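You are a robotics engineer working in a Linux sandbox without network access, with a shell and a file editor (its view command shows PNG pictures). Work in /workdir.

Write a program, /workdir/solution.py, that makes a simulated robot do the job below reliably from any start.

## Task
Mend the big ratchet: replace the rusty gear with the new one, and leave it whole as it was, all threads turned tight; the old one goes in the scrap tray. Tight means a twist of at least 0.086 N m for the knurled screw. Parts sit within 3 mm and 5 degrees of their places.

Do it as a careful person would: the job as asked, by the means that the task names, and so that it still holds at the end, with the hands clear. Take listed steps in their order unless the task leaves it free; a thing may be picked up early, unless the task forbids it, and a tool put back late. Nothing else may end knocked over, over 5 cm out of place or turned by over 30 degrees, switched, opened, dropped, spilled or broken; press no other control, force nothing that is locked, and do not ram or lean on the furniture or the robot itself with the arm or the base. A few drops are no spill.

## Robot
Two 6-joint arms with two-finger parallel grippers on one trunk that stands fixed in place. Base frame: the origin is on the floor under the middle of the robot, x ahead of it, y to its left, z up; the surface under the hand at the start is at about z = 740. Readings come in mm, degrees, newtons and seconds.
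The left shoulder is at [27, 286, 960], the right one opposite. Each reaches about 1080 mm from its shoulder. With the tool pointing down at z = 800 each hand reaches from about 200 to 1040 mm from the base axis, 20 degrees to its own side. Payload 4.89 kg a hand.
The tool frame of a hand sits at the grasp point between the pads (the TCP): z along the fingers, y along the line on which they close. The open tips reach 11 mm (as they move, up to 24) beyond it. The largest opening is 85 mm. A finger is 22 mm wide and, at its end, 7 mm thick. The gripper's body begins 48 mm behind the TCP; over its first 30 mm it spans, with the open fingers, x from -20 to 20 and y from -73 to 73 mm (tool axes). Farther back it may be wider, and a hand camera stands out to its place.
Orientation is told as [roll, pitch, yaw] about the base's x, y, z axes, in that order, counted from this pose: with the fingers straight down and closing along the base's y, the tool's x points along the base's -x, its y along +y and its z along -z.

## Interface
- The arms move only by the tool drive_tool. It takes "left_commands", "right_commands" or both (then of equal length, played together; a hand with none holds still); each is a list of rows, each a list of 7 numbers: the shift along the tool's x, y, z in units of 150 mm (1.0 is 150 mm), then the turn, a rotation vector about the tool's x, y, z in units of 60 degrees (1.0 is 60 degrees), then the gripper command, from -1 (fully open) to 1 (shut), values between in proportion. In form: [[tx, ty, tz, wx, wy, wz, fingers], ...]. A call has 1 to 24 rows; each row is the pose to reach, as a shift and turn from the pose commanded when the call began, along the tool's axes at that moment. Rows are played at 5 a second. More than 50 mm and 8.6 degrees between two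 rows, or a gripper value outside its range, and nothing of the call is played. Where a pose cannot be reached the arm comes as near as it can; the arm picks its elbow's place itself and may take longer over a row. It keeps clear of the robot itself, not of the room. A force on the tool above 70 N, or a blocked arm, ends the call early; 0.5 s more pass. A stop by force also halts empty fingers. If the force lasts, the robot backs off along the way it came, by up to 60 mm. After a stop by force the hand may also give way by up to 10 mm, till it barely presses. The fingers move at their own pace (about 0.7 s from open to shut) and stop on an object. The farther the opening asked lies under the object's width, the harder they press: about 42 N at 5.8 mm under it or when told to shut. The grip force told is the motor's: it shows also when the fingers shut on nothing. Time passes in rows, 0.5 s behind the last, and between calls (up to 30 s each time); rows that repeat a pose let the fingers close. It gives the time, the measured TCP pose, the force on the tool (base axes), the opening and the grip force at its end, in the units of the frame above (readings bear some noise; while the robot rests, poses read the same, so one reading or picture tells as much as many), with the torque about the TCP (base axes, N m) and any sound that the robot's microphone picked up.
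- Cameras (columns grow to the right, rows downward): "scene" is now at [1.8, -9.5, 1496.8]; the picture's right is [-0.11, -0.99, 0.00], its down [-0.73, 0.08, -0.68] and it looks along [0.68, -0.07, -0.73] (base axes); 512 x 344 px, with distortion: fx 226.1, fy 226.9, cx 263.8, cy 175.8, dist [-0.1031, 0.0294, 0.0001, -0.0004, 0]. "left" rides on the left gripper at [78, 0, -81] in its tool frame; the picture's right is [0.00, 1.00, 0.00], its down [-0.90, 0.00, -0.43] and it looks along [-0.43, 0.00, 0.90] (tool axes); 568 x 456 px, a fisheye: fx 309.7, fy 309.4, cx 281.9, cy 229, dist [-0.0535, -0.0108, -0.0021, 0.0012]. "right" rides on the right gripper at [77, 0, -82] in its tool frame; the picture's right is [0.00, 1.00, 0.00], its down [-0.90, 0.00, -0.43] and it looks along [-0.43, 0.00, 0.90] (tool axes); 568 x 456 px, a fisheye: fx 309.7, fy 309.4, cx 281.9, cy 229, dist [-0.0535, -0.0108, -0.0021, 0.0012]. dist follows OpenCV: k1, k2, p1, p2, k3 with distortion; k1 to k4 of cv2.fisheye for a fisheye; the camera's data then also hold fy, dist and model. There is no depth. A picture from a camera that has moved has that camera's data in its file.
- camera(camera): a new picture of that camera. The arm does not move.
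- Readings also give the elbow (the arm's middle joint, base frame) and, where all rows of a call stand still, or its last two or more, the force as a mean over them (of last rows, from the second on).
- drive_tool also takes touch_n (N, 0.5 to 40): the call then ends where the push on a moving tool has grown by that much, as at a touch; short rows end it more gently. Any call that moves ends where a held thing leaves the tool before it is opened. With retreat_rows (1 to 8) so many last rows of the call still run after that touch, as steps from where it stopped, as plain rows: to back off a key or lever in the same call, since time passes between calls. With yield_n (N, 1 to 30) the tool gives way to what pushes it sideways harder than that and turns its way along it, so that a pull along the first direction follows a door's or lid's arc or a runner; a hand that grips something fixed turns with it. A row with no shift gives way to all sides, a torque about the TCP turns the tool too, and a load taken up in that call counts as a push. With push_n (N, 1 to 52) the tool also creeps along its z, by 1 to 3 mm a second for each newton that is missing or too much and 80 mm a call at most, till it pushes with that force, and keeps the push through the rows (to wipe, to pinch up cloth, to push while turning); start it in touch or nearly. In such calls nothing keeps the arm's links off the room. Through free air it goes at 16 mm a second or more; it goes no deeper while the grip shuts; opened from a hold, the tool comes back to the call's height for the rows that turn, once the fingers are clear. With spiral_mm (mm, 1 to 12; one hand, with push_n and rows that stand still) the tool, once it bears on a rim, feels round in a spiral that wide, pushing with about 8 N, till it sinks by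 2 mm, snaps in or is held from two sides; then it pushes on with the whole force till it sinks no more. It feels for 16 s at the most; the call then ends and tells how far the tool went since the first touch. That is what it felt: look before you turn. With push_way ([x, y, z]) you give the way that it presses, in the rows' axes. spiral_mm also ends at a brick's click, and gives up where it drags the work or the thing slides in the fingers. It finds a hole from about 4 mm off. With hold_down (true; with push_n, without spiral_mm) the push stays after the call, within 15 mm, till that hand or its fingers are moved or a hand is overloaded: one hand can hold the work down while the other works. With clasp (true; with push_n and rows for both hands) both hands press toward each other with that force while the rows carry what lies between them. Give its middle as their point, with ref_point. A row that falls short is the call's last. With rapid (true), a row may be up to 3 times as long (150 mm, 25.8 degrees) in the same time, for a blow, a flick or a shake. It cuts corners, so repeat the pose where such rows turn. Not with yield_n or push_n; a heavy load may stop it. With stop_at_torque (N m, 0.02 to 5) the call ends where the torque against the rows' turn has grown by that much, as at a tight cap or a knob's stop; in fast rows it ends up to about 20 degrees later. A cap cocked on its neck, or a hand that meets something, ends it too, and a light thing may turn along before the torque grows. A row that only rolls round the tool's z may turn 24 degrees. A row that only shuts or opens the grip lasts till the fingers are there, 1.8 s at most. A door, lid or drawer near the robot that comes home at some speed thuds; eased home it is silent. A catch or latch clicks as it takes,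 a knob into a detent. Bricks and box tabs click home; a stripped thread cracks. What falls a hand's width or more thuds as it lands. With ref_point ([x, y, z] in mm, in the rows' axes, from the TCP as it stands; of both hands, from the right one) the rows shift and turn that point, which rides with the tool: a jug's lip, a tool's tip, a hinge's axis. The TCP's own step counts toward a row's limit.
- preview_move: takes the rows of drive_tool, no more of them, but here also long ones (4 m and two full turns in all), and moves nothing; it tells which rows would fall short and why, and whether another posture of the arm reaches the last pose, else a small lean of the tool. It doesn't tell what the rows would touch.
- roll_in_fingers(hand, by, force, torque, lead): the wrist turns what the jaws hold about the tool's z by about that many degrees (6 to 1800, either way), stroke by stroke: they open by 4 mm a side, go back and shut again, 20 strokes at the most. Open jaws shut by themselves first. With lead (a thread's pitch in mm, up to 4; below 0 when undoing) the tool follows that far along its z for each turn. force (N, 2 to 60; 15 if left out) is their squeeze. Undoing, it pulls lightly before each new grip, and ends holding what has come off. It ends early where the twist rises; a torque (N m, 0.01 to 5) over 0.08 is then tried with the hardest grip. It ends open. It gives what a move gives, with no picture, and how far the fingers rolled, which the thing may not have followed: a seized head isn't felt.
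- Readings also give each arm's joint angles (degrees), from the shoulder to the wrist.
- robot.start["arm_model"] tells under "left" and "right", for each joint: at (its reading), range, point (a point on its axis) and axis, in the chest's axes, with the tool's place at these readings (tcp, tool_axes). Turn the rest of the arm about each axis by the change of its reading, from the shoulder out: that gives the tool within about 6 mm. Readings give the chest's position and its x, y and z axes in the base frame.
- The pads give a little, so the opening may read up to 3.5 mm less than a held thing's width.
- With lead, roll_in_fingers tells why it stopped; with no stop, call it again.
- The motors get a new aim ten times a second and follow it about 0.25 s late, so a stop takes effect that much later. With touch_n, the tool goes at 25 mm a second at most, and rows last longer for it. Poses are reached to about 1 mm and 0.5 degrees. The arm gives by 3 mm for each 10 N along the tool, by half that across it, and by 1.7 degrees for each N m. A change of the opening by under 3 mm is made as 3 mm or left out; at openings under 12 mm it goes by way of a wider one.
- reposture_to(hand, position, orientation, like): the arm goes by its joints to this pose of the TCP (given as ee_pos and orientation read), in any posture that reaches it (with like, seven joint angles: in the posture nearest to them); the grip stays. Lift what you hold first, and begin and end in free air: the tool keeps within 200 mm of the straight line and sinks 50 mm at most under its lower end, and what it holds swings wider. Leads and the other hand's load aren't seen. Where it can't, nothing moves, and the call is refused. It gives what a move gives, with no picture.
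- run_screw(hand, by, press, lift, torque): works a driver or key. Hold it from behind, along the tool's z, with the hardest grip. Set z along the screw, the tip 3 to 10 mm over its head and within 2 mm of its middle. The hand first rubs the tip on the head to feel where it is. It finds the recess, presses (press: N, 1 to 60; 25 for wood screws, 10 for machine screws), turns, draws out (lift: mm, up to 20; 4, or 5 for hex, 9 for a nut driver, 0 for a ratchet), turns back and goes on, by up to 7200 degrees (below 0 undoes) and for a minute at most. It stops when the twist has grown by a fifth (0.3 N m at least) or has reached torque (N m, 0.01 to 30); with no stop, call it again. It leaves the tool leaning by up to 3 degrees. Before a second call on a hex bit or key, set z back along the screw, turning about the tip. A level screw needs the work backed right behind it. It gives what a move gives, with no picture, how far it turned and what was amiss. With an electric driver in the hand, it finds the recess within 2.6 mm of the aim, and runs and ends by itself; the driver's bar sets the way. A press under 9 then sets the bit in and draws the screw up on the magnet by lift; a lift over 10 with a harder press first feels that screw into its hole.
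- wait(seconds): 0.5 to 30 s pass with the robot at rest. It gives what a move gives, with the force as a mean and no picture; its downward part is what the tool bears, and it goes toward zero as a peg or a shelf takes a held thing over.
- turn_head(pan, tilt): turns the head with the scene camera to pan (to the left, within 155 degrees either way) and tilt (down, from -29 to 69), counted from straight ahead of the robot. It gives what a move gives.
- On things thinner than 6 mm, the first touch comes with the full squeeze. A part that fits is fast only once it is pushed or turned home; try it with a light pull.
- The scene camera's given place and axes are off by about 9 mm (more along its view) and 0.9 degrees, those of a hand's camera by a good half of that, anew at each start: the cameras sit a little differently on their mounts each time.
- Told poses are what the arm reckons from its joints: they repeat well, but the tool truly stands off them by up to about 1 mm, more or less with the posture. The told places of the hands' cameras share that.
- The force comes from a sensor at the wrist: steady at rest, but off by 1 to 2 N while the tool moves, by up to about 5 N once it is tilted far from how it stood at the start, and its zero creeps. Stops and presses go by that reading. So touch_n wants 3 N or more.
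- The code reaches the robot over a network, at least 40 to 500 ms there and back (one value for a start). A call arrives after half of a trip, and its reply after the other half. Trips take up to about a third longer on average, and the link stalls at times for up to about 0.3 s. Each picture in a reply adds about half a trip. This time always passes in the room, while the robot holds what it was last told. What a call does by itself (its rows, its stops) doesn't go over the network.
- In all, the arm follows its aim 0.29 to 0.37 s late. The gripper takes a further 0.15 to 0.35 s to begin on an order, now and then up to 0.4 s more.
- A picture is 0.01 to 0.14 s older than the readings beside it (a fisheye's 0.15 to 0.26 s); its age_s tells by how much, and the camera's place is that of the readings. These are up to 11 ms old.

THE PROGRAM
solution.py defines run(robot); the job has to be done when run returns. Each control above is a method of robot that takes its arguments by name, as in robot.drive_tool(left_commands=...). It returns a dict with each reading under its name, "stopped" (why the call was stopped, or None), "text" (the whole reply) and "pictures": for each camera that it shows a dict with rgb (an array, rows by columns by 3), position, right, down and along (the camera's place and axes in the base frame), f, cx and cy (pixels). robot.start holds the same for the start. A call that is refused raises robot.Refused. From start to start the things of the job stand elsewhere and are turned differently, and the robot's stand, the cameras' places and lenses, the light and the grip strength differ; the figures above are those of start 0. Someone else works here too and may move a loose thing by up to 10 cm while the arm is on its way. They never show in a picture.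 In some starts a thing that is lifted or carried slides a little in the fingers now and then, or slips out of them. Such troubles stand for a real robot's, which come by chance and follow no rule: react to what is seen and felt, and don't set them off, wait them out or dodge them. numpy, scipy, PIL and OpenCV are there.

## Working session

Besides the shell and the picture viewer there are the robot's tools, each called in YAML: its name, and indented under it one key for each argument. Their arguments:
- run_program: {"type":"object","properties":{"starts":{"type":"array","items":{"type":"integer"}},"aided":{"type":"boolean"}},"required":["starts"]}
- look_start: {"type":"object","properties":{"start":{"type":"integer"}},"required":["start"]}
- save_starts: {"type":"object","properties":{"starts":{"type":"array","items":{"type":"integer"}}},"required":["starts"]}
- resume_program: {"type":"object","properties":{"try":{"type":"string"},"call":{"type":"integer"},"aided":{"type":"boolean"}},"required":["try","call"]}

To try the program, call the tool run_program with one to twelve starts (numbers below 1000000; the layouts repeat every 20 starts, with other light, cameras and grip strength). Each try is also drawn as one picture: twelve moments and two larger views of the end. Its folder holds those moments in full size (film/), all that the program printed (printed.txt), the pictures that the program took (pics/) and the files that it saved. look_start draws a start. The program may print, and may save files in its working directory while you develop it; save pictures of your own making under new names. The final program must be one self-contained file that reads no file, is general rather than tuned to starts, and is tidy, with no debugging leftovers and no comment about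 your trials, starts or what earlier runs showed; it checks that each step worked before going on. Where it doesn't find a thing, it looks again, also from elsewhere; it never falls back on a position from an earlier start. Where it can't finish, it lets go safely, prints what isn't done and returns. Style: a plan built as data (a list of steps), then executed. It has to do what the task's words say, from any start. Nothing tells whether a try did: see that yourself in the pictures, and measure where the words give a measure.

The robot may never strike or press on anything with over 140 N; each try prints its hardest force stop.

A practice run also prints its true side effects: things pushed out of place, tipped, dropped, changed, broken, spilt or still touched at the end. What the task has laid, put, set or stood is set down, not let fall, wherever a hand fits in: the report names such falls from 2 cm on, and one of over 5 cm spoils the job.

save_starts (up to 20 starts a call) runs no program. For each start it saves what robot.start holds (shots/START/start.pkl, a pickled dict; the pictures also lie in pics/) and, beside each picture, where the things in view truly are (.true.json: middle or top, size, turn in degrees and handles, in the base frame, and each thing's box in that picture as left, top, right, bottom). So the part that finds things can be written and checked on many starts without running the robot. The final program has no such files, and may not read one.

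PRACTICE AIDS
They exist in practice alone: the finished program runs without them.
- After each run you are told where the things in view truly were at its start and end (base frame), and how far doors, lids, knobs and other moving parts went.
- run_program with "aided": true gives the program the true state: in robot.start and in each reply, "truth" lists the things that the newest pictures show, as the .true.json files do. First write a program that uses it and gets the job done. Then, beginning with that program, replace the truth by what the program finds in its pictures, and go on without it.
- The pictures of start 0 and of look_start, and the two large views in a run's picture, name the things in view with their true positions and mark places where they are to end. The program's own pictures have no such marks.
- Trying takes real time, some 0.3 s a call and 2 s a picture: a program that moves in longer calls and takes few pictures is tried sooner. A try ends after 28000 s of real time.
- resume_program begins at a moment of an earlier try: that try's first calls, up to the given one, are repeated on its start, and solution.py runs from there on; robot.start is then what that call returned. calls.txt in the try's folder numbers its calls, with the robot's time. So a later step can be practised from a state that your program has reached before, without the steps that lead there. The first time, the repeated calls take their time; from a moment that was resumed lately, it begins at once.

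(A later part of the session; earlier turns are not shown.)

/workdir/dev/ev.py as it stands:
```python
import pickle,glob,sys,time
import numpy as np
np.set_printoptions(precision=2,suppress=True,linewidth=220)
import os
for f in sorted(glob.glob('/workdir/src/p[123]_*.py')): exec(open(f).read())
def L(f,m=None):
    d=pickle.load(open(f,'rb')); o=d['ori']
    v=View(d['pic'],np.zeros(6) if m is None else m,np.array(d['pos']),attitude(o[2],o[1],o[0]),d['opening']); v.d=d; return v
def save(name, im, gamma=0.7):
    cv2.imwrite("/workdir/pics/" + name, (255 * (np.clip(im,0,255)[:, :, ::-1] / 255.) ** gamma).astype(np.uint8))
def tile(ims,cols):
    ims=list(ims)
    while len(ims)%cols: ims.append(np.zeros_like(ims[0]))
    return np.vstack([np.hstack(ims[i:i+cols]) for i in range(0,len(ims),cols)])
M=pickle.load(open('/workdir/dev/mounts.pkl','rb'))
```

```bash
cd /workdir; cat dev/lg.py; for s in 40 41 47 48; do echo "=== $s"; grep -n '!!!' runs/027_start$s/log.txt | cut -c1-170 | head -40; done
```

```text
import sys,re,glob
d=glob.glob('/workdir/runs/%s*'%sys.argv[1])[0]; a,b=int(sys.argv[2]),int(sys.argv[3]); n=0
pat=sys.argv[4] if len(sys.argv)>4 else None
for l in open(d+'/log.txt'):
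    m=re.match(r'(\d+) ',l)
    if m: n=int(m.group(1))
    if a<=n<=b and (re.search(pat,l) if pat else not re.search(r'fit find_(cover|block)|>rise r|>rise l',l) and not (re.search(r'>(peer|survey|set_grip|inspect_part|inspect_cover) [rl] \d',l) and '] [' not in l and '  [' not in l and 'take>' not in l)):
        l=l.rstrip().replace(', ',',').replace("'",'').replace('the force on the tool changed by as much as was asked; the comm','TOUCH').replace('ght hand): ','').replace('t hand): ','')
        l=re.sub(r'\d? ?\((ri|lef)\w* ?force on the tool changed[a-z ;]*','TOUCH ',l); l=re.sub(r'TOUCH[a-z ]*','TOUCH ',l)
        l=re.sub(r'^(\d+) \S+ (\w+>)*(\w+>\w+)',r'\1 \3',l); l=re.sub(r' T-?[\d.]+ op',' op',l); l=re.sub(r'(\d)\.\d(?=[,\]].* op)',lambda m:m.group(0),l)
        l=re.sub(r'o\[([^,]*),([^,]*),([^\]]*)\]',lambda m:'o%.0f,%.0f,%.0f'%tuple(map(float,m.groups())),l)
        l=re.sub(r'F\[([^,]*),([^,]*),([^\]]*)\]',lambda m:'F%.0f,%.0f,%.0f'%tuple(map(float,m.groups())),l)
        if ' camera ' in l: l=re.sub(r' F\S+ op\S+','',l)
        if 'fit_part' in l: l=re.sub(r'\[(ratchet cover|rusty gear|new gear)[^\]]*\]','',l) if 'screw:' in l else re.sub(r'\[(ratchet cover|screw)[^\]]*\]','',l)
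        print(l[:220])
=== 40
137:!!! arming off 70
160:!!! DROP of width 38.6 at [ 730.1 -160.2  860. ]
161:!!! Trying to take off the cover: it slipped out of the fingers
391:!!! Trying to gather the screws: a fallen screw is nowhere to be seen
549:!!! Trying to gather the screws: a fallen screw is nowhere to be seen
703:!!! Trying to gather the screws: a fallen screw is nowhere to be seen
731:!!! Trying to take off the cover: something is in the way of the seat
912:!!! Trying to gather the screws: a fallen screw is nowhere to be seen
1084:!!! Trying to gather the screws: a fallen screw is nowhere to be seen
1236:!!! Trying to gather the screws: a fallen screw is nowhere to be seen
1306:!!! arming old 85
1329:!!! DROP of width 19.0 at [703.7  -8.5 868.3]
1330:!!! Trying to put the rusty gear in the scrap tray: it slipped out of the fingers
1369:!!! arming new 48
1391:!!! DROP of width 19.0 at [ 573.9 -104.   868.4]
1392:!!! Trying to fit the new gear: it slipped out of the fingers
1616:!!! Trying to gather the screws: a fallen screw is nowhere to be seen
1795:!!! Trying to gather the screws: a fallen screw is nowhere to be seen
1985:!!! Trying to gather the screws: a fallen screw is nowhere to be seen
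2001:!!! Trying to put on the cover: the fingers closed to 9.9 mm where 38.6 mm were due
2200:!!! Trying to gather the screws: a fallen screw is nowhere to be seen
2385:!!! Trying to gather the screws: a fallen screw is nowhere to be seen
2561:!!! Trying to gather the screws: a fallen screw is nowhere to be seen
2577:!!! Trying to put on the cover: the fingers closed to 9.9 mm where 38.6 mm were due
2777:!!! Trying to gather the screws: a fallen screw is nowhere to be seen
2951:!!! Trying to gather the screws: a fallen screw is nowhere to be seen
3129:!!! Trying to gather the screws: a fallen screw is nowhere to be seen
3144:!!! Trying to put on the cover: the fingers closed to 9.9 mm where 38.6 mm were due
3343:!!! Trying to gather the screws: a fallen screw is nowhere to be seen
3512:!!! Trying to gather the screws: a fallen screw is nowhere to be seen
3684:!!! Trying to gather the screws: a fallen screw is nowhere to be seen
3711:!!! Trying to put on the cover: the fingers closed to 9.5 mm where 38.6 mm were due
3858:!!! Trying to put on the cover: it slipped out of the fingers
4158:!!! The ratchet is mended, and the rusty gear is in the scrap tray.
4159:!!! calls 4852
=== 41
132:!!! arming off 60
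155:!!! DROP of width 38.6 at [680.5 -85.3 862.9]
156:!!! Trying to take off the cover: it slipped out of the fingers
362:!!! Trying to gather the screws: a fallen screw is nowhere to be seen
535:!!! Trying to gather the screws: a fallen screw is nowhere to be seen
688:!!! Trying to gather the screws: a fallen screw is nowhere to be seen
736:!!! arming old 149
760:!!! DROP of width 19.0 at [665.1  97.8 869.6]
761:!!! Trying to put the rusty gear in the scrap tray: it slipped out of the fingers
801:!!! arming new 163
821:!!! DROP of width 19.0 at [751.4 -40.6 868.9]
822:!!! Trying to fit the new gear: it slipped out of the fingers
862:!!! Trying to fit the new gear: it slipped out of the fingers
1100:!!! Trying to gather the screws: a fallen screw is nowhere to be seen
1271:!!! Trying to gather the screws: a fallen screw is nowhere to be seen
1461:!!! Trying to gather the screws: a fallen screw is nowhere to be seen
1668:!!! Trying to start the inner screw: a fallen screw is nowhere to be seen
1830:!!! Trying to start the inner screw: a fallen screw is nowhere to be seen
2029:!!! Trying to start the inner screw: a fallen screw is nowhere to be seen
2225:!!! Trying to start the inner screw: a fallen screw is nowhere to be seen
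2410:!!! Trying to start the inner screw: a fallen screw is nowhere to be seen
2579:!!! Trying to start the inner screw: a fallen screw is nowhere to be seen
2580:!!! Not done: start the inner screw; start the outer screw; tighten the outer screw; tighten the inner screw; square up the new gear; look the ratchet over
2581:!!! calls 3157
=== 47
137:!!! arming off 72
160:!!! DROP of width 38.6 at [629.9 -10.4 860. ]
161:!!! Trying to take off the cover: it slipped out of the fingers
381:!!! Trying to gather the screws: a fallen screw is nowhere to be seen
582:!!! Trying to gather the screws: a fallen screw is nowhere to be seen
789:!!! Trying to gather the screws: a fallen screw is nowhere to be seen
817:!!! Trying to take off the cover: something is in the way of the seat
1035:!!! Trying to gather the screws: a fallen screw is nowhere to be seen
1246:!!! Trying to gather the screws: a fallen screw is nowhere to be seen
1459:!!! Trying to gather the screws: a fallen screw is nowhere to be seen
1485:!!! Trying to take off the cover: something holds it down
1702:!!! Trying to gather the screws: a fallen screw is nowhere to be seen
1889:!!! Trying to gather the screws: a fallen screw is nowhere to be seen
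2076:!!! Trying to gather the screws: a fallen screw is nowhere to be seen
2105:!!! Trying to take off the cover: something is in the way of the seat
2341:!!! Trying to gather the screws: a fallen screw is nowhere to be seen
2526:!!! Trying to gather the screws: a fallen screw is nowhere to be seen
2740:!!! Trying to gather the screws: a fallen screw is nowhere to be seen
2768:!!! Trying to take off the cover: something is in the way of the seat
3018:!!! Trying to gather the screws: a fallen screw is nowhere to be seen
3203:!!! Trying to gather the screws: a fallen screw is nowhere to be seen
3375:!!! Trying to gather the screws: a fallen screw is nowhere to be seen
3444:!!! arming old 114
3467:!!! DROP of width 19.0 at [599.4 167.1 868.3]
3468:!!! Trying to put the rusty gear in the scrap tray: it slipped out of the fingers
3509:!!! arming new 172
3531:!!! DROP of width 19.0 at [629.5  60.1 867.1]
3532:!!! Trying to fit the new gear: it slipped out of the fingers
3781:!!! Trying to gather the screws: a fallen screw is nowhere to be seen
3955:!!! Trying to gather the screws: a fallen screw is nowhere to be seen
4143:!!! Trying to gather the screws: a fallen screw is nowhere to be seen
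4158:!!! Trying to put on the cover: the fingers closed to 9.5 mm where 38.6 mm were due
4384:!!! Trying to gather the screws: a fallen screw is nowhere to be seen
4594:!!! Trying to gather the screws: a fallen screw is nowhere to be seen
4790:!!! Trying to gather the screws: a fallen screw is nowhere to be seen
4805:!!! Trying to put on the cover: the fingers closed to 10.4 mm where 38.6 mm were due
4981:!!! Trying to gather the screws: a fallen screw is nowhere to be seen
5120:!!! Trying to gather the screws: a fallen screw is nowhere to be seen
5264:!!! Trying to gather the screws: a fallen screw is nowhere to be seen
5279:!!! Trying to put on the cover: the fingers closed to 9.5 mm where 38.6 mm were due
=== 48
140:!!! arming off 72
163:!!! DROP of width 38.6 at [730.6 -59.8 859.8]
164:!!! Trying to take off the cover: it slipped out of the fingers
278:!!! Trying to take off the cover: the cover is nowhere to be seen
389:!!! Trying to take off the cover: the cover is nowhere to be seen
500:!!! Trying to take off the cover: the cover is nowhere to be seen
667:!!! Trying to gather the screws: a fallen screw cannot be taken where it lies
709:!!! Trying to gather the screws: a fallen screw cannot be taken where it lies
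751:!!! Trying to gather the screws: a fallen screw cannot be taken where it lies
781:!!! Trying to take off the cover: something is in the way of the seat
882:!!! Trying to take off the cover: the cover is nowhere to be seen
883:!!! Not done: take off the cover; calibrate the left camera; arm; put the rusty gear in the scrap tray; arm; fit the new gear; put on the cover; start the inner screw
884:!!! calls 483
```

```bash
cd /workdir; for s in 40 41 47 48; do echo "=== $s"; sed -n 160,215p runs/027_start$s/log.txt | grep -o '\[\(cover\|screw.\|rusty gear\) [^]]*\]' | tr '\n' ' '; echo; done; sed -n 160,300p runs/027_start40/log.txt | grep -v "fit find_" | cut -c1-230 | head -70
```

```text
=== 40
[screw1 730 -188 802 y15 t35] [screw2 731 -240 799 y14 t52] [rusty gear 730 -90 794 y-90 t0] [screw1 730 -188 812 y15 t35] [screw1 509 -187 781 y17 t37] [screw1 509 -187 751 y17 t37] [screw1 502 -193 748 y1 t90] 
=== 41
[screw1 681 -117 808 y7 t20] [screw2 695 -171 747 y-124 t67] [rusty gear 680 -39 794 y-90 t0] [screw1 681 -117 808 y8 t20] [screw1 681 -117 808 y9 t21] [cover 680 -99 815 y-89 t20] [screw1 680 -116 817 y9 t21] [rusty gear 680 -39 795 y-90 t0] [screw1 567 -267 790 y90 t3] [rusty gear 680 -39 794 y-90 t0] [screw1 566 -266 770 y90 t3] [screw1 562 -264 761 y90 t2] 
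=== 47
[screw1 630 -32 798 y20 t8] [screw2 633 -98 803 y8 t90] [rusty gear 630 60 794 y-90 t0] 
=== 48
[cover 731 -28 797 y-89 t0] [screw2 730 -80 802 y128 t3] [cover 730 -28 806 y-89 t0] [screw1 730 -44 805 y5 t0] [screw2 730 -81 805 y128 t0] [rusty gear 730 9 795 y-90 t0] [cover 731 -61 813 y-89 t19] [screw1 731 -79 808 y6 t40] [screw2 731 -127 794 y-168 t94] [rusty gear 730 10 794 y-90 t0] 
!!! DROP of width 38.6 at [ 730.1 -160.2  860. ]
!!! Trying to take off the cover: it slipped out of the fingers
151 258.2 let_go>set_grip r 1 p[730.2, -160.2, 860.0] o[0.1, -0.2, -0.1] F[0.2, 0.4, 0.2] T0.0 op57.4/0.1 
152 259.1 let_go>rise r 1 p[730.1, -160.2, 874.6] o[0.1, -0.2, -0.1] F[-0.1, -0.1, -0.5] T-0.01 op57.4/0.1 
153 260.6 take_off_cover>ready_cover>look_at_cover>inspect_cover>set_grip r 1 p[730.1, -160.2, 874.7] o[0.1, -0.2, -0.1] F[0.2, 0.2, -0.3] T-0.01 op85.1/0.0 
154 261.8 take_off_cover>ready_cover>look_at_cover>inspect_cover>peer r 2 p[764.6, -142.1, 875.0] o[-0.2, 14.7, -0.1] F[0.4, 1.2, 0.4] T0.06 op85.1/0.0 
156 262.8 take_off_cover>ready_cover>look_at_cover>inspect_cover>peer r camera p[764.9, -142.6, 874.8] o[-0.1, 14.7, -0.1] F[0.5, 0.7, 0.2] T0.04 op85.1/0.0 
      fit inspect_cover n151: 738.42 -95.28 yaw -90.56 z 790.0 score 0.22
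157 265.5 take_off_cover>ready_cover>look_at_cover>inspect_cover r 2 p[731.8, -181.6, 865.5] o[0.1, 0.1, -0.5] F[1.0, 0.3, -0.3] T0.0 op85.1/0.1 
159 266.6 take_off_cover>ready_cover>look_at_cover>inspect_cover r camera p[731.6, -181.7, 865.3] o[0.1, 0.2, -0.4] F[0.8, 0.5, -0.6] T0.0 op85.1/0.0 
      fit fit_in_space n151: 730.90 -128.78 yaw -90.17 z 798.0 score 0.39
160 268.6 take_off_cover>ready_cover>heads_in_cover>rise r 1 p[731.5, -181.6, 875.2] o[0.1, 0.1, -0.4] F[0.2, -0.4, -0.1] T-0.02 op85.1/0.0 
161 269.7 take_off_cover>ready_cover>heads_in_cover>peer r 2 p[765.4, -199.4, 875.0] o[-0.1, 15.0, 0.1] F[0.4, 1.0, 0.5] T0.04 op85.1/0.1 
163 270.8 take_off_cover>ready_cover>heads_in_cover>peer r camera p[765.1, -199.6, 875.2] o[-0.1, 14.9, 0.1] F[1.2, 1.4, 0.0] T0.06 op85.1/0.0 
164 271.9 take_off_cover>ready_cover>gather_screws>heads_in_cover>peer r 1 p[766.2, -200.6, 875.3] o[-0.1, 14.9, 0.1] F[0.1, 1.7, 0.2] T0.06 op85.1/0.1 
166 272.9 take_off_cover>ready_cover>gather_screws>heads_in_cover>peer r camera p[766.2, -200.5, 875.4] o[-0.1, 14.9, 0.1] F[0.2, 2.0, 0.2] T0.08 op85.1/0.1 
167 274.8 take_off_cover>ready_cover>gather_screws>block_contents>look_at_block>look_at>peer r 5 p[651.2, -339.8, 874.4] o[0.2, 15.2, 0.1] F[0.9, 2.0, 0.5] T0.08 op85.1/0.0 
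169 275.9 take_off_cover>ready_cover>gather_screws>block_contents>look_at_block>look_at>peer r camera p[651.3, -339.7, 874.3] o[0.0, 15.4, 0.1] F[0.9, 2.3, 0.3] T0.09 op85.1/0.1 
170 278.7 take_off_cover>ready_cover>gather_screws>look_for>inspect_part>peer r 5 p[766.0, -182.7, 886.7] o[0.1, 14.8, 0.1] F[0.6, 1.7, 0.5] T0.06 op85.1/0.0 
172 279.8 take_off_cover>ready_cover>gather_screws>look_for>inspect_part>peer r camera p[766.0, -182.7, 886.7] o[0.1, 14.8, 0.1] F[0.8, 1.6, 0.4] T0.06 op85.1/0.0 
173 283.1 take_off_cover>ready_cover>gather_screws>look_for>inspect_part r 7 p[735.5, -194.6, 858.8] o[0.3, -0.3, -49.9] F[0.1, 0.5, 0.0] T0.01 op85.1/0.1 
175 284.2 take_off_cover>ready_cover>gather_screws>look_for>inspect_part r camera p[735.5, -194.6, 858.8] o[0.3, -0.3, -49.9] F[0.3, 0.6, 0.2] T0.01 op85.1/0.0 
176 286.0 take_off_cover>ready_cover>gather_screws>look_for>inspect_part r 5 p[735.6, -194.5, 860.1] o[-0.2, 0.2, 50.1] F[0.3, 0.8, 0.3] T-0.01 op85.1/0.0 
178 287.1 take_off_cover>ready_cover>gather_screws>look_for>inspect_part r camera p[735.6, -194.5, 860.1] o[-0.2, 0.3, 49.9] F[0.6, 0.5, 0.4] T-0.01 op85.1/0.1 
      fit_part a fallen screw: 729.9 -192.6 808.1 yaw -92 tilt 37 score 1.34 | [new gear 573 -103 771 y-9 t0] [ratchet cover 730 -167 801 y-90 t8] [screw1 730 -188 802 y15 t35] [screw2 731 -240 799 y14 t52] [rusty gear 730 -90 794
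179 292.0 take_off_cover>ready_cover>gather_screws>right_part>clearing>survey r 9 p[478.8, -151.1, 1000.2] o[0.0, 7.7, -0.1] F[0.6, 1.1, 0.1] T0.02 op85.1/0.0 
181 293.1 take_off_cover>ready_cover>gather_screws>right_part>clearing>survey r camera p[479.2, -151.3, 999.9] o[0.0, 7.9, 0.0] F[0.4, 0.9, 0.5] T0.03 op85.1/0.0 
182 295.0 take_off_cover>ready_cover>gather_screws>right_part>pick_up>set_grip r 1 p[479.2, -151.3, 999.9] o[0.0, 7.9, 0.0] F[0.6, 0.7, 0.5] T0.02 op29.6/0.0 
183 298.5 take_off_cover>ready_cover>gather_screws>right_part>pick_up r 14 p[730.3, -192.4, 856.6] o[-0.2, 0.2, 88.5] F[0.4, 0.3, 0.4] T0.02 op29.6/0.0 
184 299.4 take_off_cover>ready_cover>gather_screws>right_part>pick_up>reach_down r 1 p[730.4, -192.5, 849.3] o[-0.2, 0.2, 88.5] F[0.7, 0.2, 0.3] T0.02 op29.6/0.0 
185 301.1 take_off_cover>ready_cover>gather_screws>right_part>pick_up>reach_down r 5{'touch_n': 8.0} p[729.5, -192.5, 825.6] o[-0.2, 0.2, 88.5] F[0.6, 0.2, 0.7] T0.02 op29.6/0.1 
186 302.1 take_off_cover>ready_cover>gather_screws>right_part>pick_up>reach_down r 1 p[729.5, -192.7, 824.5] o[-0.2, 0.2, 88.5] F[0.6, 0.7, 0.2] T0.01 op29.6/0.1 
187 303.0 take_off_cover>ready_cover>gather_screws>right_part>pick_up r 1 p[729.5, -192.7, 825.7] o[-0.2, 0.2, 88.5] F[0.7, 0.8, 0.0] T0.0 op29.6/0.0 
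188 304.3 take_off_cover>ready_cover>gather_screws>right_part>pick_up>take>set_grip r 1 p[729.5, -192.7, 825.8] o[-0.2, 0.2, 88.5] F[0.7, 0.5, 0.3] T0.01 op16.7/33.9 
189 305.6 take_off_cover>ready_cover>gather_screws>right_part>pick_up>lift r 3{'touch_n': 12.0} p[729.4, -192.6, 835.7] o[-0.2, 0.2, 88.5] F[0.8, 0.5, -0.7] T-0.01 op16.7/34.3  [screw1 730 -188 812 y15 t35]
190 309.5 take_off_cover>ready_cover>gather_screws>right_part>put_down r 16 p[508.1, -192.5, 805.6] o[-0.2, 0.0, 89.9] F[0.2, 0.8, -0.1] T0.02 op16.7/33.6  [screw1 509 -187 781 y17 t37]
191 313.4 take_off_cover>ready_cover>gather_screws>right_part>put_down>set_in r 18{'touch_n': 5.0} p[509.0, -192.5, 775.0] o[-0.2, 0.0, 90.4] F[0.2, 0.4, 1.0] T0.01 op16.7/33.7 6 (right hand): the force on the tool changed by as m
192 314.7 take_off_cover>ready_cover>gather_screws>right_part>put_down>set_grip r 1 p[509.0, -192.6, 775.0] o[-0.1, 0.0, 90.4] F[0.1, 0.3, 0.1] T0.02 op28.5/0.1  [screw1 502 -193 748 y1 t90]
193 316.1 take_off_cover>ready_cover>gather_screws>right_part>put_down>rise r 3 p[508.5, -192.8, 875.5] o[-0.2, 0.0, 90.4] F[0.0, 0.3, -0.2] T-0.02 op28.5/0.0 
194 319.2 take_off_cover>ready_cover>gather_screws>block_contents>look_at_block>look_at>peer r 12 p[651.0, -339.4, 874.3] o[-0.3, 14.9, -0.1] F[0.6, 1.3, 0.5] T0.06 op28.5/0.2 
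196 320.3 take_off_cover>ready_cover>gather_screws>block_contents>look_at_block>look_at>peer r camera p[650.8, -339.4, 874.2] o[-0.3, 14.9, -0.1] F[0.3, 1.8, 0.6] T0.07 op28.5/0.1 
197 322.0 take_off_cover>ready_cover>gather_screws>look_for>inspect_part>set_grip r 1 p[650.7, -339.5, 874.3] o[-0.3, 15.1, 0.0] F[0.3, 1.7, 0.9] T0.05 op85.1/0.1 
198 323.7 take_off_cover>ready_cover>gather_screws>look_for>inspect_part>peer r 5 p[544.2, -192.3, 885.4] o[-0.1, 15.0, 0.0] F[0.5, 1.6, 1.0] T0.06 op85.1/0.0 
200 324.8 take_off_cover>ready_cover>gather_screws>look_for>inspect_part>peer r camera p[544.3, -192.6, 885.1] o[0.1, 15.1, 0.1] F[0.6, 1.5, 0.9] T0.06 op85.1/0.0 
201 327.1 take_off_cover>ready_cover>gather_screws>look_for>inspect_part r 7 p[502.3, -197.4, 859.6] o[0.3, 0.3, -50.3] F[0.0, 0.7, -0.2] T0.01 op85.1/0.1 
203 328.2 take_off_cover>ready_cover>gather_screws>look_for>inspect_part r camera p[502.5, -197.2, 859.8] o[0.2, 0.3, -50.2] F[0.3, 0.9, 0.1] T0.01 op85.1/0.0 
204 330.1 take_off_cover>ready_cover>gather_screws>look_for>inspect_part r 5 p[502.6, -197.2, 859.8] o[0.2, -0.3, 49.9] F[0.5, 0.1, -0.2] T0.01 op85.1/0.0 
206 331.1 take_off_cover>ready_cover>gather_screws>look_for>inspect_part r camera p[502.6, -197.2, 859.9] o[0.2, -0.3, 49.8] F[0.6, 0.0, -0.1] T0.0 op85.1/0.0 
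      fit_part a fallen screw: 502.7 -200.4 748.5 yaw -90 tilt 87 score 1.48 | [new gear 573 -103 771 y-9 t0] [ratchet cover 730 -167 801 y-90 t8] [screw1 502 -193 748 y1 t90] [screw2 731 -240 799 y14 t52] [rusty gear 730 -90 794 
207 336.1 take_off_cover>ready_cover>gather_screws>right_part>clearing>survey r 9 p[478.9, -149.4, 1000.4] o[-0.1, 8.4, 0.1] F[0.1, 1.4, -0.1] T0.02 op85.1/0.0 
209 337.1 take_off_cover>ready_cover>gather_screws>right_part>clearing>survey r camera p[479.2, -149.6, 1000.2] o[0.0, 8.4, 0.1] F[0.1, 1.4, 0.1] T0.01 op85.1/0.0 
210 339.4 take_off_cover>ready_cover>gather_screws>right_part>block_contents>look_at_block>look_at>peer r 7 p[650.5, -341.5, 875.6] o[0.2, 14.9, -0.1] F[0.2, 1.5, 0.4] T0.06 op85.1/0.0 
212 340.5 take_off_cover>ready_cover>gather_screws>right_part>block_contents>look_at_block>look_at>peer r camera p[650.1, -341.3, 875.2] o[0.2, 14.8, -0.1] F[0.3, 1.5, 1.3] T0.06 op85.1/0.1 
213 342.4 take_off_cover>ready_cover>gather_screws>right_part>pick_up>set_grip r 1 p[650.1, -341.3, 875.3] o[0.2, 14.8, -0.1] F[-0.1, 1.7, 1.0] T0.06 op29.6/0.1 
214 346.4 take_off_cover>ready_cover>gather_screws>right_part>pick_up r 16 p[501.6, -215.0, 819.2] o[0.5, 52.4, -89.7] F[-1.5, -0.8, -1.6] T-0.19 op29.6/0.0 
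215 347.3 take_off_cover>ready_cover>gather_screws>right_part>pick_up>reach_down r 1 p[503.5, -213.9, 789.3] o[-0.3, 52.3, -90.3] F[-1.4, -0.7, -1.1] T-0.18 op29.6/0.0 
216 349.2 take_off_cover>ready_cover>gather_screws>right_part>pick_up>reach_down r 6{'touch_n': 8.0} p[502.3, -214.1, 764.4] o[-0.2, 52.3, -90.3] F[-1.4, -0.8, -1.4] T-0.16 op29.6/0.2 
217 350.1 take_off_cover>ready_cover>gather_screws>right_part>pick_up>reach_down r 1 p[502.2, -214.1, 764.3] o[0.7, 52.3, -89.1] F[-1.1, -1.0, -1.5] T-0.15 op29.6/0.1 
218 351.0 take_off_cover>ready_cover>gather_screws>right_part>pick_up r 1 p[502.4, -214.1, 764.3] o[-0.2, 52.3, -89.3] F[-0.8, -0.9, -1.2] T-0.1 op29.6/0.1 
219 352.3 take_off_cover>ready_cover>gather_screws>right_part>pick_up>take>set_grip r 1 p[502.4, -214.1, 764.3] o[-0.2, 52.3, -89.3] F[-0.8, -0.8, -1.1] T-0.11 op16.7/34.0 
220 353.7 take_off_cover>ready_cover>gather_screws>right_part>pick_up>lift r 3{'touch_n': 12.0} p[502.0, -214.3, 774.7] o[-0.1, 52.3, -89.3] F[-1.2, -0.7, -1.6] T-0.16 op16.7/33.7  [screw1 502 -193 759 y1 t90]
221 359.2 take_off_cover>ready_cover>gather_screws>right_part>put_down r 24 p[600.6, -318.5, 869.5] o[-0.5, -34.6, 0.5] F[-0.3, -2.7, -2.1] T0.21 op16.7/33.9  [screw1 616 -319 847 y158 t3]
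222 360.3 take_off_cover>ready_cover>gather_screws>right_part>put_down r 2 p[599.9, -317.9, 816.0] o[0.1, -34.6, 0.1] F[-0.1, -2.8, -2.6] T0.23 op16.7/33.8  [screw1 615 -318 794 y158 t3]
223 364.1 take_off_cover>ready_cover>gather_screws>right_part>put_down>set_in r 18{'touch_n': 5.0} p[601.2, -318.7, 786.4] o[0.1, -34.5, 0.1] F[0.1, -2.5, -1.1] T0.19 op16.7/33.9 6 (right hand): the force on the tool changed by as
224 365.4 take_off_cover>ready_cover>gather_screws>right_part>put_down>set_grip r 1 p[601.1, -318.7, 786.4] o[0.1, -34.5, 0.1] F[-0.5, -2.4, -1.1] T0.19 op28.5/0.0  [screw1 616 -319 761 y159 t0]
225 366.7 take_off_cover>ready_cover>gather_screws>right_part>put_down>rise r 3 p[600.3, -318.8, 874.7] o[0.1, -35.0, -0.4] F[-0.4, -3.2, -2.5] T0.24 op28.5/0.1 
226 368.9 take_off_cover>ready_cover>gather_screws>block_contents>look_at_block>look_at>peer r 7 p[650.2, -339.7, 875.8] o[0.1, 14.8, 0.4] F[0.0, 1.3, 0.5] T0.06 op28.5/0.0 
228 369.9 take_off_cover>ready_cover>gather_screws>block_contents>look_at_block>look_at>peer r camera p[650.1, -339.8, 875.9] o[0.1, 14.8, 0.4] F[-0.2, 1.6, 0.6] T0.07 op28.5/0.2 
229 372.1 take_off_cover>ready_cover>gather_screws>look_for>inspect_part>set_grip r 1 p[650.1, -339.8, 875.9] o[0.1, 14.8, 0.4] F[-0.3, 1.6, 0.6] T0.07 op85.1/0.0 
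230 373.0 take_off_cover>ready_cover>gather_screws>look_for>inspect_part>peer r 1 p[649.9, -317.8, 884.6] o[0.0, 14.8, -0.1] F[-0.1, 1.3, 0.4] T0.05 op85.1/0.0 
```

```bash
cd /workdir; for d in runs/0*; do if [ -f $d/printed.txt ] && ! grep -q "DROP\|arming" $d/printed.txt; then if grep -qi "slip\|closed to" $d/printed.txt; then echo "== $d"; grep -i "slip\|closed to\|Trying" $d/printed.txt | head -5 | cut -c1-200; fi; fi; done; ls runs | wc -l
```

```text
== runs/017_start23
Could not take off the cover: it slipped out of the fingers
== runs/017_start30
Could not put the rusty gear in the scrap tray: it slipped out of the fingers
== runs/018_start23
Trying to take out the outer screw: it slipped out of the fingers
Trying to take out the outer screw: the screw has fallen
Trying to take out the outer screw: the screw has fallen
Trying to take out the outer screw: the screw has fallen
Trying to take out the outer screw: the screw has fallen
== runs/018_start25
Trying to put the rusty gear in the scrap tray: a move was refused: row 1 steps farther than a row can; nothing moved
Trying to start the inner screw: it slipped out of the fingers
Trying to start the inner screw: the screw has fallen
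Trying to start the inner screw: the screw has fallen
Trying to start the inner screw: the screw has fallen
== runs/022_start62
Trying to fit the new gear: it slipped out of the fingers
Trying to start the inner screw: the fingers met something on their way down
Trying to start the inner screw: the fingers met something on their way down
Trying to start the inner screw: the fingers met something on their way down
Trying to start the inner screw: the fingers met something on their way down
== runs/023_start72
Trying to put on the cover: it slipped out of the fingers
Trying to start the outer screw: the screw has fallen
Trying to start the outer screw: the screw has fallen
Trying to start the outer screw: the screw has fallen
Trying to start the outer screw: the screw has fallen
== runs/024_start72
Trying to fit the new gear: it slipped out of the fingers
== runs/025_start72
Trying to take off the cover: it slipped out of the fingers
101
```

```bash
cd /workdir; ls pics | head -50; ls runs/028_start100 runs/028_start100/film
```

```text
all_scene.png
m.png
m2.png
runs/028_start100:
calls.txt
film
film.png
pics
printed.txt
solution.py

runs/028_start100/film:
00_0s.png
01_39s.png
02_63s.png
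03_102s.png
04_147s.png
05_188s.png
06_263s.png
07_327s.png
08_450s.png
09_618s.png
10_687s.png
11_764s.png
```

View /workdir/runs/028_start100/film.png

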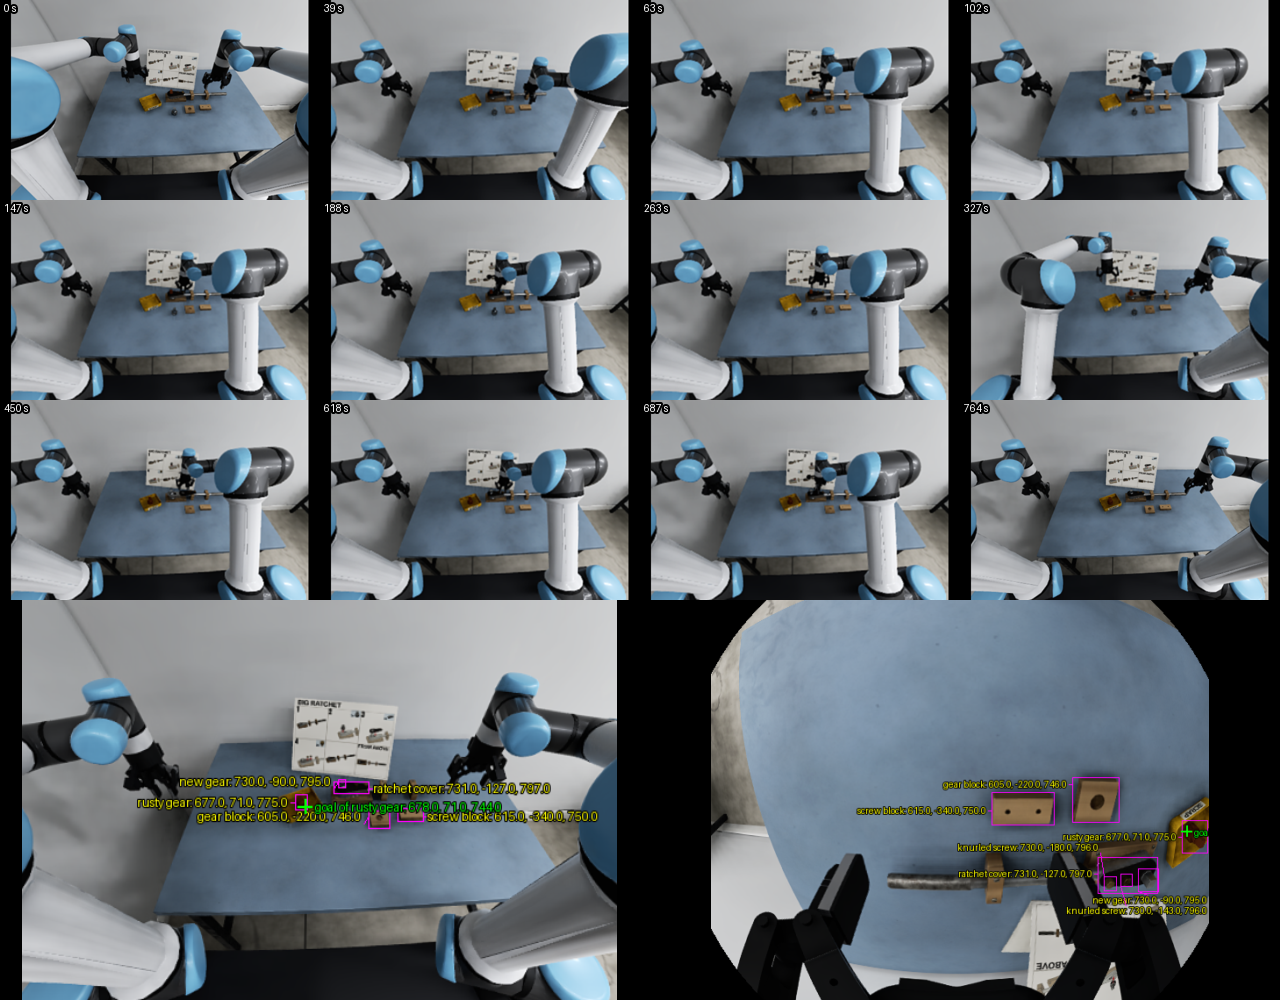

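```bash
cd /workdir; for r in 017_start23 017_start30 018_start23 018_start25 022_start62 023_start72 024_start72 025_start72; do echo "== $r"; n=$(grep -n "slipped" runs/$r/log.txt | head -1 | cut -d: -f1); [ -n "$n" ] && sed -n "$((n-4)),$((n))p" runs/$r/log.txt | cut -c1-330; done
```

```text
== 017_start23
== 017_start30
== 018_start23
81 118.5 take_out_screw>holds_fast r 5{'touch_n': 5.0} p[730.1, -80.7, 827.4] o[0.1, -0.1, 162.4] F[0.0, 0.3, -0.3] T-0.01 op16.8/39.2  [screw2 730 -80 807 y83 t0]
82 120.0 take_out_screw>park_screw r 4 p[730.6, -80.7, 843.5] o[0.1, -0.1, 162.4] F[0.4, 0.0, -0.4] T-0.01 op16.8/39.1  [screw2 730 -80 823 y83 t0]
83 121.3 take_out_screw>park_screw>look_at_block>peer>rise r 3 p[730.4, -80.5, 873.5] o[0.1, -0.1, 162.4] F[0.0, 0.1, -0.5] T-0.01 op16.8/39.0  [screw2 730 -80 854 y83 t0]
84 125.8 take_out_screw>park_screw>look_at_block>peer r 21 p[655.7, -229.8, 875.5] o[0.1, 14.1, 11.1] F[0.3, -0.7, -0.3] T-0.04 op0.0/29.7 0 (right hand): the held thing left the tool; the commanded pose is now th [screw2 709 -179 747 y-170 t68]
!!! Trying to take out the outer screw: it slipped out of the fingers
== 018_start25
333 457.0 start_screw>take>set_grip r 1 p[516.2, -261.2, 786.5] o[0.1, 0.0, 0.1] F[0.4, -0.1, 0.5] T0.01 op16.8/30.6  [screw1 516 -261 762 y-76 t1]
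334 458.7 start_screw r 5 p[515.8, -261.8, 806.6] o[0.1, 0.0, 0.1] F[0.5, -0.1, -0.2] T-0.02 op16.8/30.5  [screw1 515 -262 781 y-76 t1]
335 460.3 start_screw>rise r 5 p[516.3, -262.1, 874.5] o[0.1, 0.0, 0.1] F[0.6, 0.0, -0.7] T-0.01 op16.8/30.5  [screw1 516 -262 849 y-76 t1]
336 462.4 start_screw r 10 p[602.2, -96.6, 874.5] o[-0.1, 0.1, 0.1] F[-0.4, 0.0, 0.1] T0.0 op0.0/24.9  (right hand): the held thing left the tool; the commanded pose is now the [screw1 631 -121 749 y-179 t90]
!!! Trying to start the inner screw: it slipped out of the fingers
== 022_start62
222 390.3 fit_new_gear>take_gear>grip_square>reach_down r 1 p[518.6, -76.4, 808.3] o[0.2, 0.0, 18.5] F[0.7, 0.2, -1.2] T-0.01 op40.1/0.0 
223 392.0 fit_new_gear>take_gear>grip_square>take>set_grip r 1 p[518.6, -76.3, 808.4] o[0.2, 0.0, 18.5] F[0.4, 0.7, -1.0] T-0.01 op18.8/33.2  [new gear 518 -77 772 y-72 t0]
224 393.4 fit_new_gear>take_gear r 2 p[518.4, -76.5, 817.9] o[0.2, 0.0, 18.5] F[-0.4, 1.0, -5.1] T-0.02 op18.8/33.0  [new gear 518 -77 781 y-72 t0]
225 395.2 fit_new_gear r 13 p[566.2, -46.7, 868.6] o[0.2, 0.4, 12.5] F[-0.5, -0.1, -0.6] T0.0 op0.0/24.2  (right hand): the held thing left the tool; the commanded pose is now the [new gear 519 -77 771 y-72 t0]
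!!! Trying to fit the new gear: it slipped out of the fingers
== 023_start72
249 391.2 put_on_cover>take_cover>reach_down r 1 p[730.8, -85.6, 819.9] o[0.2, -0.2, 0.3] F[-0.5, -1.3, 0.1] T-0.01 op52.4/0.0 
250 393.5 put_on_cover>take_cover>take>set_grip r 1 p[731.0, -85.5, 820.9] o[0.1, -0.2, 0.3] F[-0.5, -1.3, 2.4] T-0.01 op38.8/34.1  [cover 730 -123 800 y-90 t3] [screw1 730 -138 800 y5 t3] [screw2 730 -176 802 y30 t3]
251 394.8 put_on_cover>take_cover r 3{'touch_n': 12.0} p[730.7, -85.6, 829.3] o[0.3, -0.3, 0.3] F[-0.4, -0.3, -2.8] T-0.01 op38.8/34.6  [cover 730 -122 808 y-90 t2] [screw1 729 -138 809 y5 t2] [screw2 730 -176 810 y30 t2]
252 396.4 put_on_cover>lay_cover r 7 p[731.1, -55.3, 860.6] o[0.1, -0.4, 0.3] F[-0.4, -0.4, -0.7] T-0.02 op0.0/28.4  (right hand): the held thing left the tool; the commanded pose is now the [cover 731 -117 800 y-90 t2] [screw1 731 -132 800 y6 t2] [screw2 730 -163 806 y12 t62]
!!! Trying to put on the cover: it slipped out of the fingers
== 024_start72
204 318.9 fit_new_gear>take_gear>grip_square>reach_down r 1 p[511.8, -26.7, 807.9] o[0.2, 0.0, 8.9] F[-0.3, -0.9, 0.6] T-0.02 op40.0/0.0 
205 320.6 fit_new_gear>take_gear>grip_square>take>set_grip r 1 p[511.9, -26.6, 807.9] o[0.1, 0.0, 8.9] F[-0.4, -0.7, 0.4] T-0.01 op18.9/35.2  [new gear 512 -26 772 y-171 t0]
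206 321.9 fit_new_gear>take_gear r 3 p[512.6, -26.8, 817.6] o[0.2, 0.0, 8.9] F[-0.4, -1.8, -3.4] T-0.01 op18.9/34.6  [new gear 512 -27 781 y-171 t0]
207 325.1 fit_new_gear r 13 p[719.2, 9.6, 867.0] o[-0.1, 0.4, 0.2] F[0.3, -1.2, 0.0] T-0.02 op0.0/28.5 3 (right hand): the held thing left the tool; the commanded pose is now th [new gear 663 11 771 y-180 t0]
!!! Trying to fit the new gear: it slipped out of the fingers
== 025_start72
142 248.3 take_off_cover>carry_cover>reach_down r 1 p[731.5, 9.7, 818.2] o[0.2, 0.1, -0.6] F[-0.2, -0.4, 0.0] T0.0 op52.4/0.0 
143 250.6 take_off_cover>carry_cover>take>set_grip r 1 p[731.5, 9.8, 818.6] o[0.1, 0.0, -0.6] F[-0.3, -0.9, 0.7] T0.01 op38.8/33.9 
144 252.0 take_off_cover>carry_cover>lift r 3{'touch_n': 12.0} p[731.7, 9.9, 827.8] o[0.3, 0.0, -0.6] F[-0.4, -0.7, -2.3] T-0.03 op38.8/34.9  [cover 730 -27 806 y-90 t0] [screw1 730 -43 806 y4 t0] [screw2 730 -80 806 y179 t0]
145 253.5 take_off_cover>carry_cover r 9 p[731.2, -8.9, 860.8] o[-0.1, -0.2, -0.6] F[-0.4, -0.1, 0.1] T-0.01 op1.9/1.4  (right hand): the held thing left the tool; the commanded pose is now the [cover 730 -27 797 y-90 t0] [screw1 730 -43 802 y7 t0] [screw2 730 -80 802 y172 t0]
!!! Trying to take off the cover: it slipped out of the fingers
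```

```bash
cd /workdir; sed -n 255,391p runs/027_start40/log.txt | grep "camera\|fit_part\|!!!" | sed 's/take_off_cover>ready_cover>//; s/ F\[.*op[0-9.\/]*//' | cut -c1-200 | head -70; cat dev/show.py dev/t5.py
```

```text
232 374.1 gather_screws>look_for>inspect_part>peer r camera p[650.0, -317.9, 884.6] o[0.1, 14.8, -0.1] 
235 377.4 gather_screws>look_for>inspect_part r camera p[617.6, -315.5, 860.3] o[0.0, -0.3, -50.2] 
238 380.4 gather_screws>look_for>inspect_part r camera p[617.7, -315.3, 860.1] o[0.3, 0.1, 50.0] 
      fit_part a fallen screw: 616.0 -318.4 767.9 yaw 173 tilt 2 score 1.38 | [new gear 573 -103 771 y-9 t0] [ratchet cover 730 -167 801 y-90 t8] [screw1 616 -319 761 y159 t0] [screw2 731 -240 799 y14
242 387.0 gather_screws>look_for>inspect_part>peer r camera p[544.4, -192.7, 885.0] o[-0.1, 15.4, 0.0] 
245 390.0 gather_screws>look_for>inspect_part>peer r camera p[765.3, -181.5, 886.5] o[-0.1, 14.8, 0.0] 
248 392.1 gather_screws>look_for>inspect_part>peer r camera p[766.4, -218.7, 885.3] o[-0.1, 14.8, 0.0] 
251 395.3 gather_screws>look_for>survey r camera p[589.2, -59.4, 999.9] o[0.0, 7.6, -0.1] 
254 398.4 gather_screws>look_for>inspect_part>peer r camera p[636.8, -213.8, 884.5] o[0.0, 15.1, -0.1] 
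257 401.8 gather_screws>look_for>inspect_part r camera p[604.9, -219.2, 859.7] o[0.1, 0.1, -50.2] 
260 404.9 gather_screws>look_for>inspect_part r camera p[604.4, -220.3, 859.7] o[0.2, 0.0, 49.7] 
      fit_part a fallen screw: 601.5 -220.1 761.6 yaw -175 tilt 54 score 1.18 | [new gear 573 -103 771 y-9 t0] [ratchet cover 730 -167 801 y-90 t8] [screw1 616 -319 761 y159 t0] [screw2 731 -240 799 y
264 411.6 gather_screws>look_for>inspect_part>peer r camera p[794.9, -381.4, 885.1] o[0.2, 13.9, 0.6] 
267 415.2 gather_screws>look_for>inspect_part>peer r camera p[785.0, -52.9, 884.6] o[0.0, 10.8, 0.1] 
270 418.6 gather_screws>look_for>inspect_part r camera p[747.6, -56.5, 859.7] o[0.3, -0.4, -50.1] 
273 421.6 gather_screws>look_for>inspect_part r camera p[748.4, -55.3, 860.2] o[-0.2, 0.2, 49.8] 
      fit_part a fallen screw: 759.6 -66.4 771.0 yaw 109 tilt 90 score 0.91 | [new gear 573 -103 771 y-9 t0] [ratchet cover 730 -167 801 y-90 t8] [screw1 616 -319 761 y159 t0] [screw2 731 -240 799 y14
277 428.3 gather_screws>look_for>inspect_part>peer r camera p[756.7, -384.2, 884.6] o[0.0, 15.4, 0.0] 
280 431.1 gather_screws>look_for>inspect_part>peer r camera p[654.0, -290.3, 885.0] o[0.0, 15.0, 0.0] 
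283 434.4 gather_screws>look_for>inspect_part r camera p[618.5, -318.0, 860.5] o[0.2, -0.4, -50.1] 
286 437.4 gather_screws>look_for>inspect_part r camera p[618.1, -317.9, 860.3] o[0.3, 0.1, 49.8] 
      fit_part a fallen screw: 616.2 -318.4 767.2 yaw 161 tilt 3 score 1.39 | [new gear 573 -103 771 y-9 t0] [ratchet cover 730 -167 801 y-90 t8] [screw1 616 -319 761 y159 t0] [screw2 731 -240 799 y14
290 443.9 gather_screws>look_for>inspect_part>peer r camera p[745.3, -360.3, 886.4] o[-0.3, 14.7, 0.0] 
293 447.9 gather_screws>look_for>survey r camera p[691.3, -8.9, 999.1] o[0.1, 8.5, 0.1] 
296 451.2 gather_screws>look_for>inspect_part>peer r camera p[746.9, -258.1, 885.9] o[0.0, 14.8, 0.0] 
299 453.6 gather_screws>look_for>inspect_part>peer r camera p[779.8, -276.1, 885.7] o[0.0, 14.8, 0.0] 
302 456.3 gather_screws>look_for>survey r camera p[690.7, -239.5, 1000.0] o[0.1, 7.9, 0.0] 
305 459.6 gather_screws>look_for>inspect_part>peer r camera p[787.6, -368.8, 885.8] o[-0.1, 14.9, 0.0] 
308 462.3 gather_screws>look_for>inspect_part>peer r camera p[750.2, -201.2, 885.3] o[-0.1, 14.9, 0.0] 
311 464.5 gather_screws>look_for>inspect_part>peer r camera p[778.5, -235.3, 885.0] o[-0.1, 14.9, 0.0] 
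314 467.9 gather_screws>look_for>inspect_part r camera p[733.8, -248.2, 859.8] o[0.0, 0.2, -50.2] 
317 470.8 gather_screws>look_for>inspect_part r camera p[732.7, -247.5, 859.8] o[-0.2, 0.3, 49.6] 
      fit_part a fallen screw: 731.2 -245.1 803.1 yaw -87 tilt 52 score 1.14 | [new gear 573 -103 771 y-9 t0] [ratchet cover 730 -167 801 y-90 t8] [screw1 616 -319 761 y159 t0] [screw2 731 -240 799 y1
321 477.3 gather_screws>look_for>inspect_part>peer r camera p[797.1, -201.1, 885.8] o[-0.3, 13.8, 0.1] 
324 480.7 gather_screws>look_for>inspect_part r camera p[759.3, -202.6, 859.7] o[0.5, -0.4, -49.6] 
327 483.6 gather_screws>look_for>inspect_part r camera p[759.9, -202.9, 859.4] o[0.4, 0.3, 49.7] 
      fit_part a fallen screw: 763.9 -201.3 753.6 yaw -133 tilt 55 score 0.88 | [new gear 573 -103 771 y-9 t0] [ratchet cover 730 -167 801 y-90 t8] [screw1 616 -319 761 y159 t0] [screw2 731 -240 799 y
331 490.2 gather_screws>look_for>inspect_part>peer r camera p[730.0, -76.5, 885.5] o[-0.2, 15.2, 0.1] 
334 493.0 gather_screws>look_for>inspect_part>peer r camera p[642.9, 79.2, 884.8] o[-0.2, 15.2, 0.1] 
337 495.7 gather_screws>look_for>inspect_part>peer r camera p[719.4, 159.3, 885.7] o[0.1, 2.7, 0.1] 
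340 500.0 gather_screws>look_for>survey r camera p[501.1, -250.0, 1001.4] o[0.2, 8.3, 0.1] 
343 503.1 gather_screws>look_for>inspect_part>peer r camera p[725.0, -254.0, 885.2] o[0.0, 14.7, 0.2] 
346 505.7 gather_screws>look_for>inspect_part>peer r camera p[726.2, -364.7, 884.8] o[-0.1, 15.2, 0.2] 
349 508.5 gather_screws>look_for>inspect_part>peer r camera p[715.8, -199.8, 885.7] o[-0.1, 15.2, 0.2] 
352 512.0 gather_screws>look_for>inspect_part>peer r camera p[703.0, 151.3, 885.0] o[0.0, 6.9, 0.1] 
355 516.3 gather_screws>look_for>inspect_part>peer r camera p[724.9, -125.0, 886.3] o[0.1, 14.7, 0.2] 
358 520.8 gather_screws>look_for>survey r camera p[500.2, 129.1, 999.3] o[-0.1, 8.2, 0.1] 
361 524.8 gather_screws>look_for>inspect_part>peer r camera p[670.1, 15.5, 885.6] o[0.0, 15.3, 0.2] 
364 528.0 gather_screws>look_for>inspect_part>peer r camera p[634.3, -169.6, 885.0] o[0.0, 14.8, 0.2] 
367 530.2 gather_screws>look_for>inspect_part>peer r camera p[610.3, -169.7, 885.2] o[0.0, 14.8, 0.2] 
370 535.0 gather_screws>look_for>survey r camera p[686.4, 153.8, 994.8] o[0.1, 8.0, 0.3] 
373 538.6 gather_screws>look_for>inspect_part>peer r camera p[793.2, -72.4, 884.9] o[0.0, 9.3, 0.0] 
376 541.9 gather_screws>look_for>inspect_part r camera p[765.1, -70.4, 860.0] o[0.0, -0.3, -50.1] 
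379 544.8 gather_screws>look_for>inspect_part r camera p[764.7, -69.4, 860.0] o[0.1, 0.2, 49.8] 
      fit_part a fallen screw: 761.8 -68.0 765.9 yaw 104 tilt 93 score 0.97 | [new gear 573 -103 771 y-9 t0] [ratchet cover 730 -167 801 y-90 t8] [screw1 616 -319 761 y159 t0] [screw2 731 -240 799 y14
383 552.2 gather_screws>look_for>inspect_part>peer r camera p[741.1, -233.5, 884.4] o[0.2, 15.1, -0.4] 
386 556.1 gather_screws>look_for>inspect_part>peer r camera p[731.5, -43.4, 885.0] o[0.2, 15.1, 0.1] 
389 559.5 gather_screws>look_for>inspect_part r camera p[720.7, -56.9, 859.2] o[0.0, 0.2, -49.7] 
392 562.8 gather_screws>look_for>inspect_part r camera p[722.9, -55.8, 860.2] o[0.0, 0.2, 49.6] 
      fit_part a fallen screw: 723.9 -54.0 751.4 yaw -20 tilt 79 score 0.86 | [new gear 573 -103 771 y-9 t0] [ratchet cover 730 -167 801 y-90 t8] [screw1 616 -319 761 y159 t0] [screw2 731 -240 799 y14
396 570.4 gather_screws>look_for>inspect_part>peer r camera p[789.6, -42.2, 884.5] o[0.0, 8.3, 0.2] 
399 573.8 gather_screws>look_for>inspect_part r camera p[745.2, -55.3, 859.9] o[0.2, -0.6, -49.8] 
402 576.8 gather_screws>look_for>inspect_part r camera p[745.2, -55.4, 859.8] o[0.5, -0.1, 50.1] 
      fit_part a fallen screw: 759.3 -65.5 771.3 yaw 109 tilt 90 score 0.90 | [new gear 573 -103 771 y-9 t0] [ratchet cover 730 -167 801 y-90 t8] [screw1 616 -319 761 y159 t0] [screw2 731 -240 799 y14
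406 583.4 gather_screws>look_for>inspect_part>peer r camera p[747.7, -68.6, 885.6] o[-0.2, 15.1, 0.3] 
409 586.8 gather_screws>look_for>inspect_part r camera p[720.9, -54.3, 859.6] o[0.0, 0.4, -50.4] 
412 589.7 gather_screws>look_for>inspect_part r camera p[721.0, -55.3, 859.5] o[0.0, -0.1, 50.3] 
      fit_part a fallen screw: 721.2 -54.1 751.1 yaw -162 tilt 70 score 0.85 | [new gear 573 -103 771 y-9 t0] [ratchet cover 730 -167 801 y-90 t8] [screw1 616 -319 761 y159 t0] [screw2 731 -240 799 y1
!!! Trying to gather the screws: a fallen screw is nowhere to be seen
from ev import *
# show.py run n n n ...
d=glob.glob('../runs/%s*'%sys.argv[1])[0]; ims=[]
for n in sys.argv[2:]:
    f=d+'/v%03d.pkl'%int(n); v=L(f,pickle.load(open(f,'rb'))['mount']); im=v.rgb.copy(); im[~v.clear,0]=np.maximum(im[~v.clear,0],60); ims.append(im[::-1,::-1])
save('m.png',tile(ims,min(3,len(ims))))
from cases import *
# t5.py run material n n n
d=glob.glob('../runs/%s*'%sys.argv[1])[0]; ims=[]
for n in sys.argv[3:]:
    v=V(d+'/v%03d.pkl'%int(n)); ims+=[v.rgb[::-1,::-1],np.dstack([v.likeness(eval(sys.argv[2]))*255]*3)[::-1,::-1]]
save('m.png',tile(ims,2))
```

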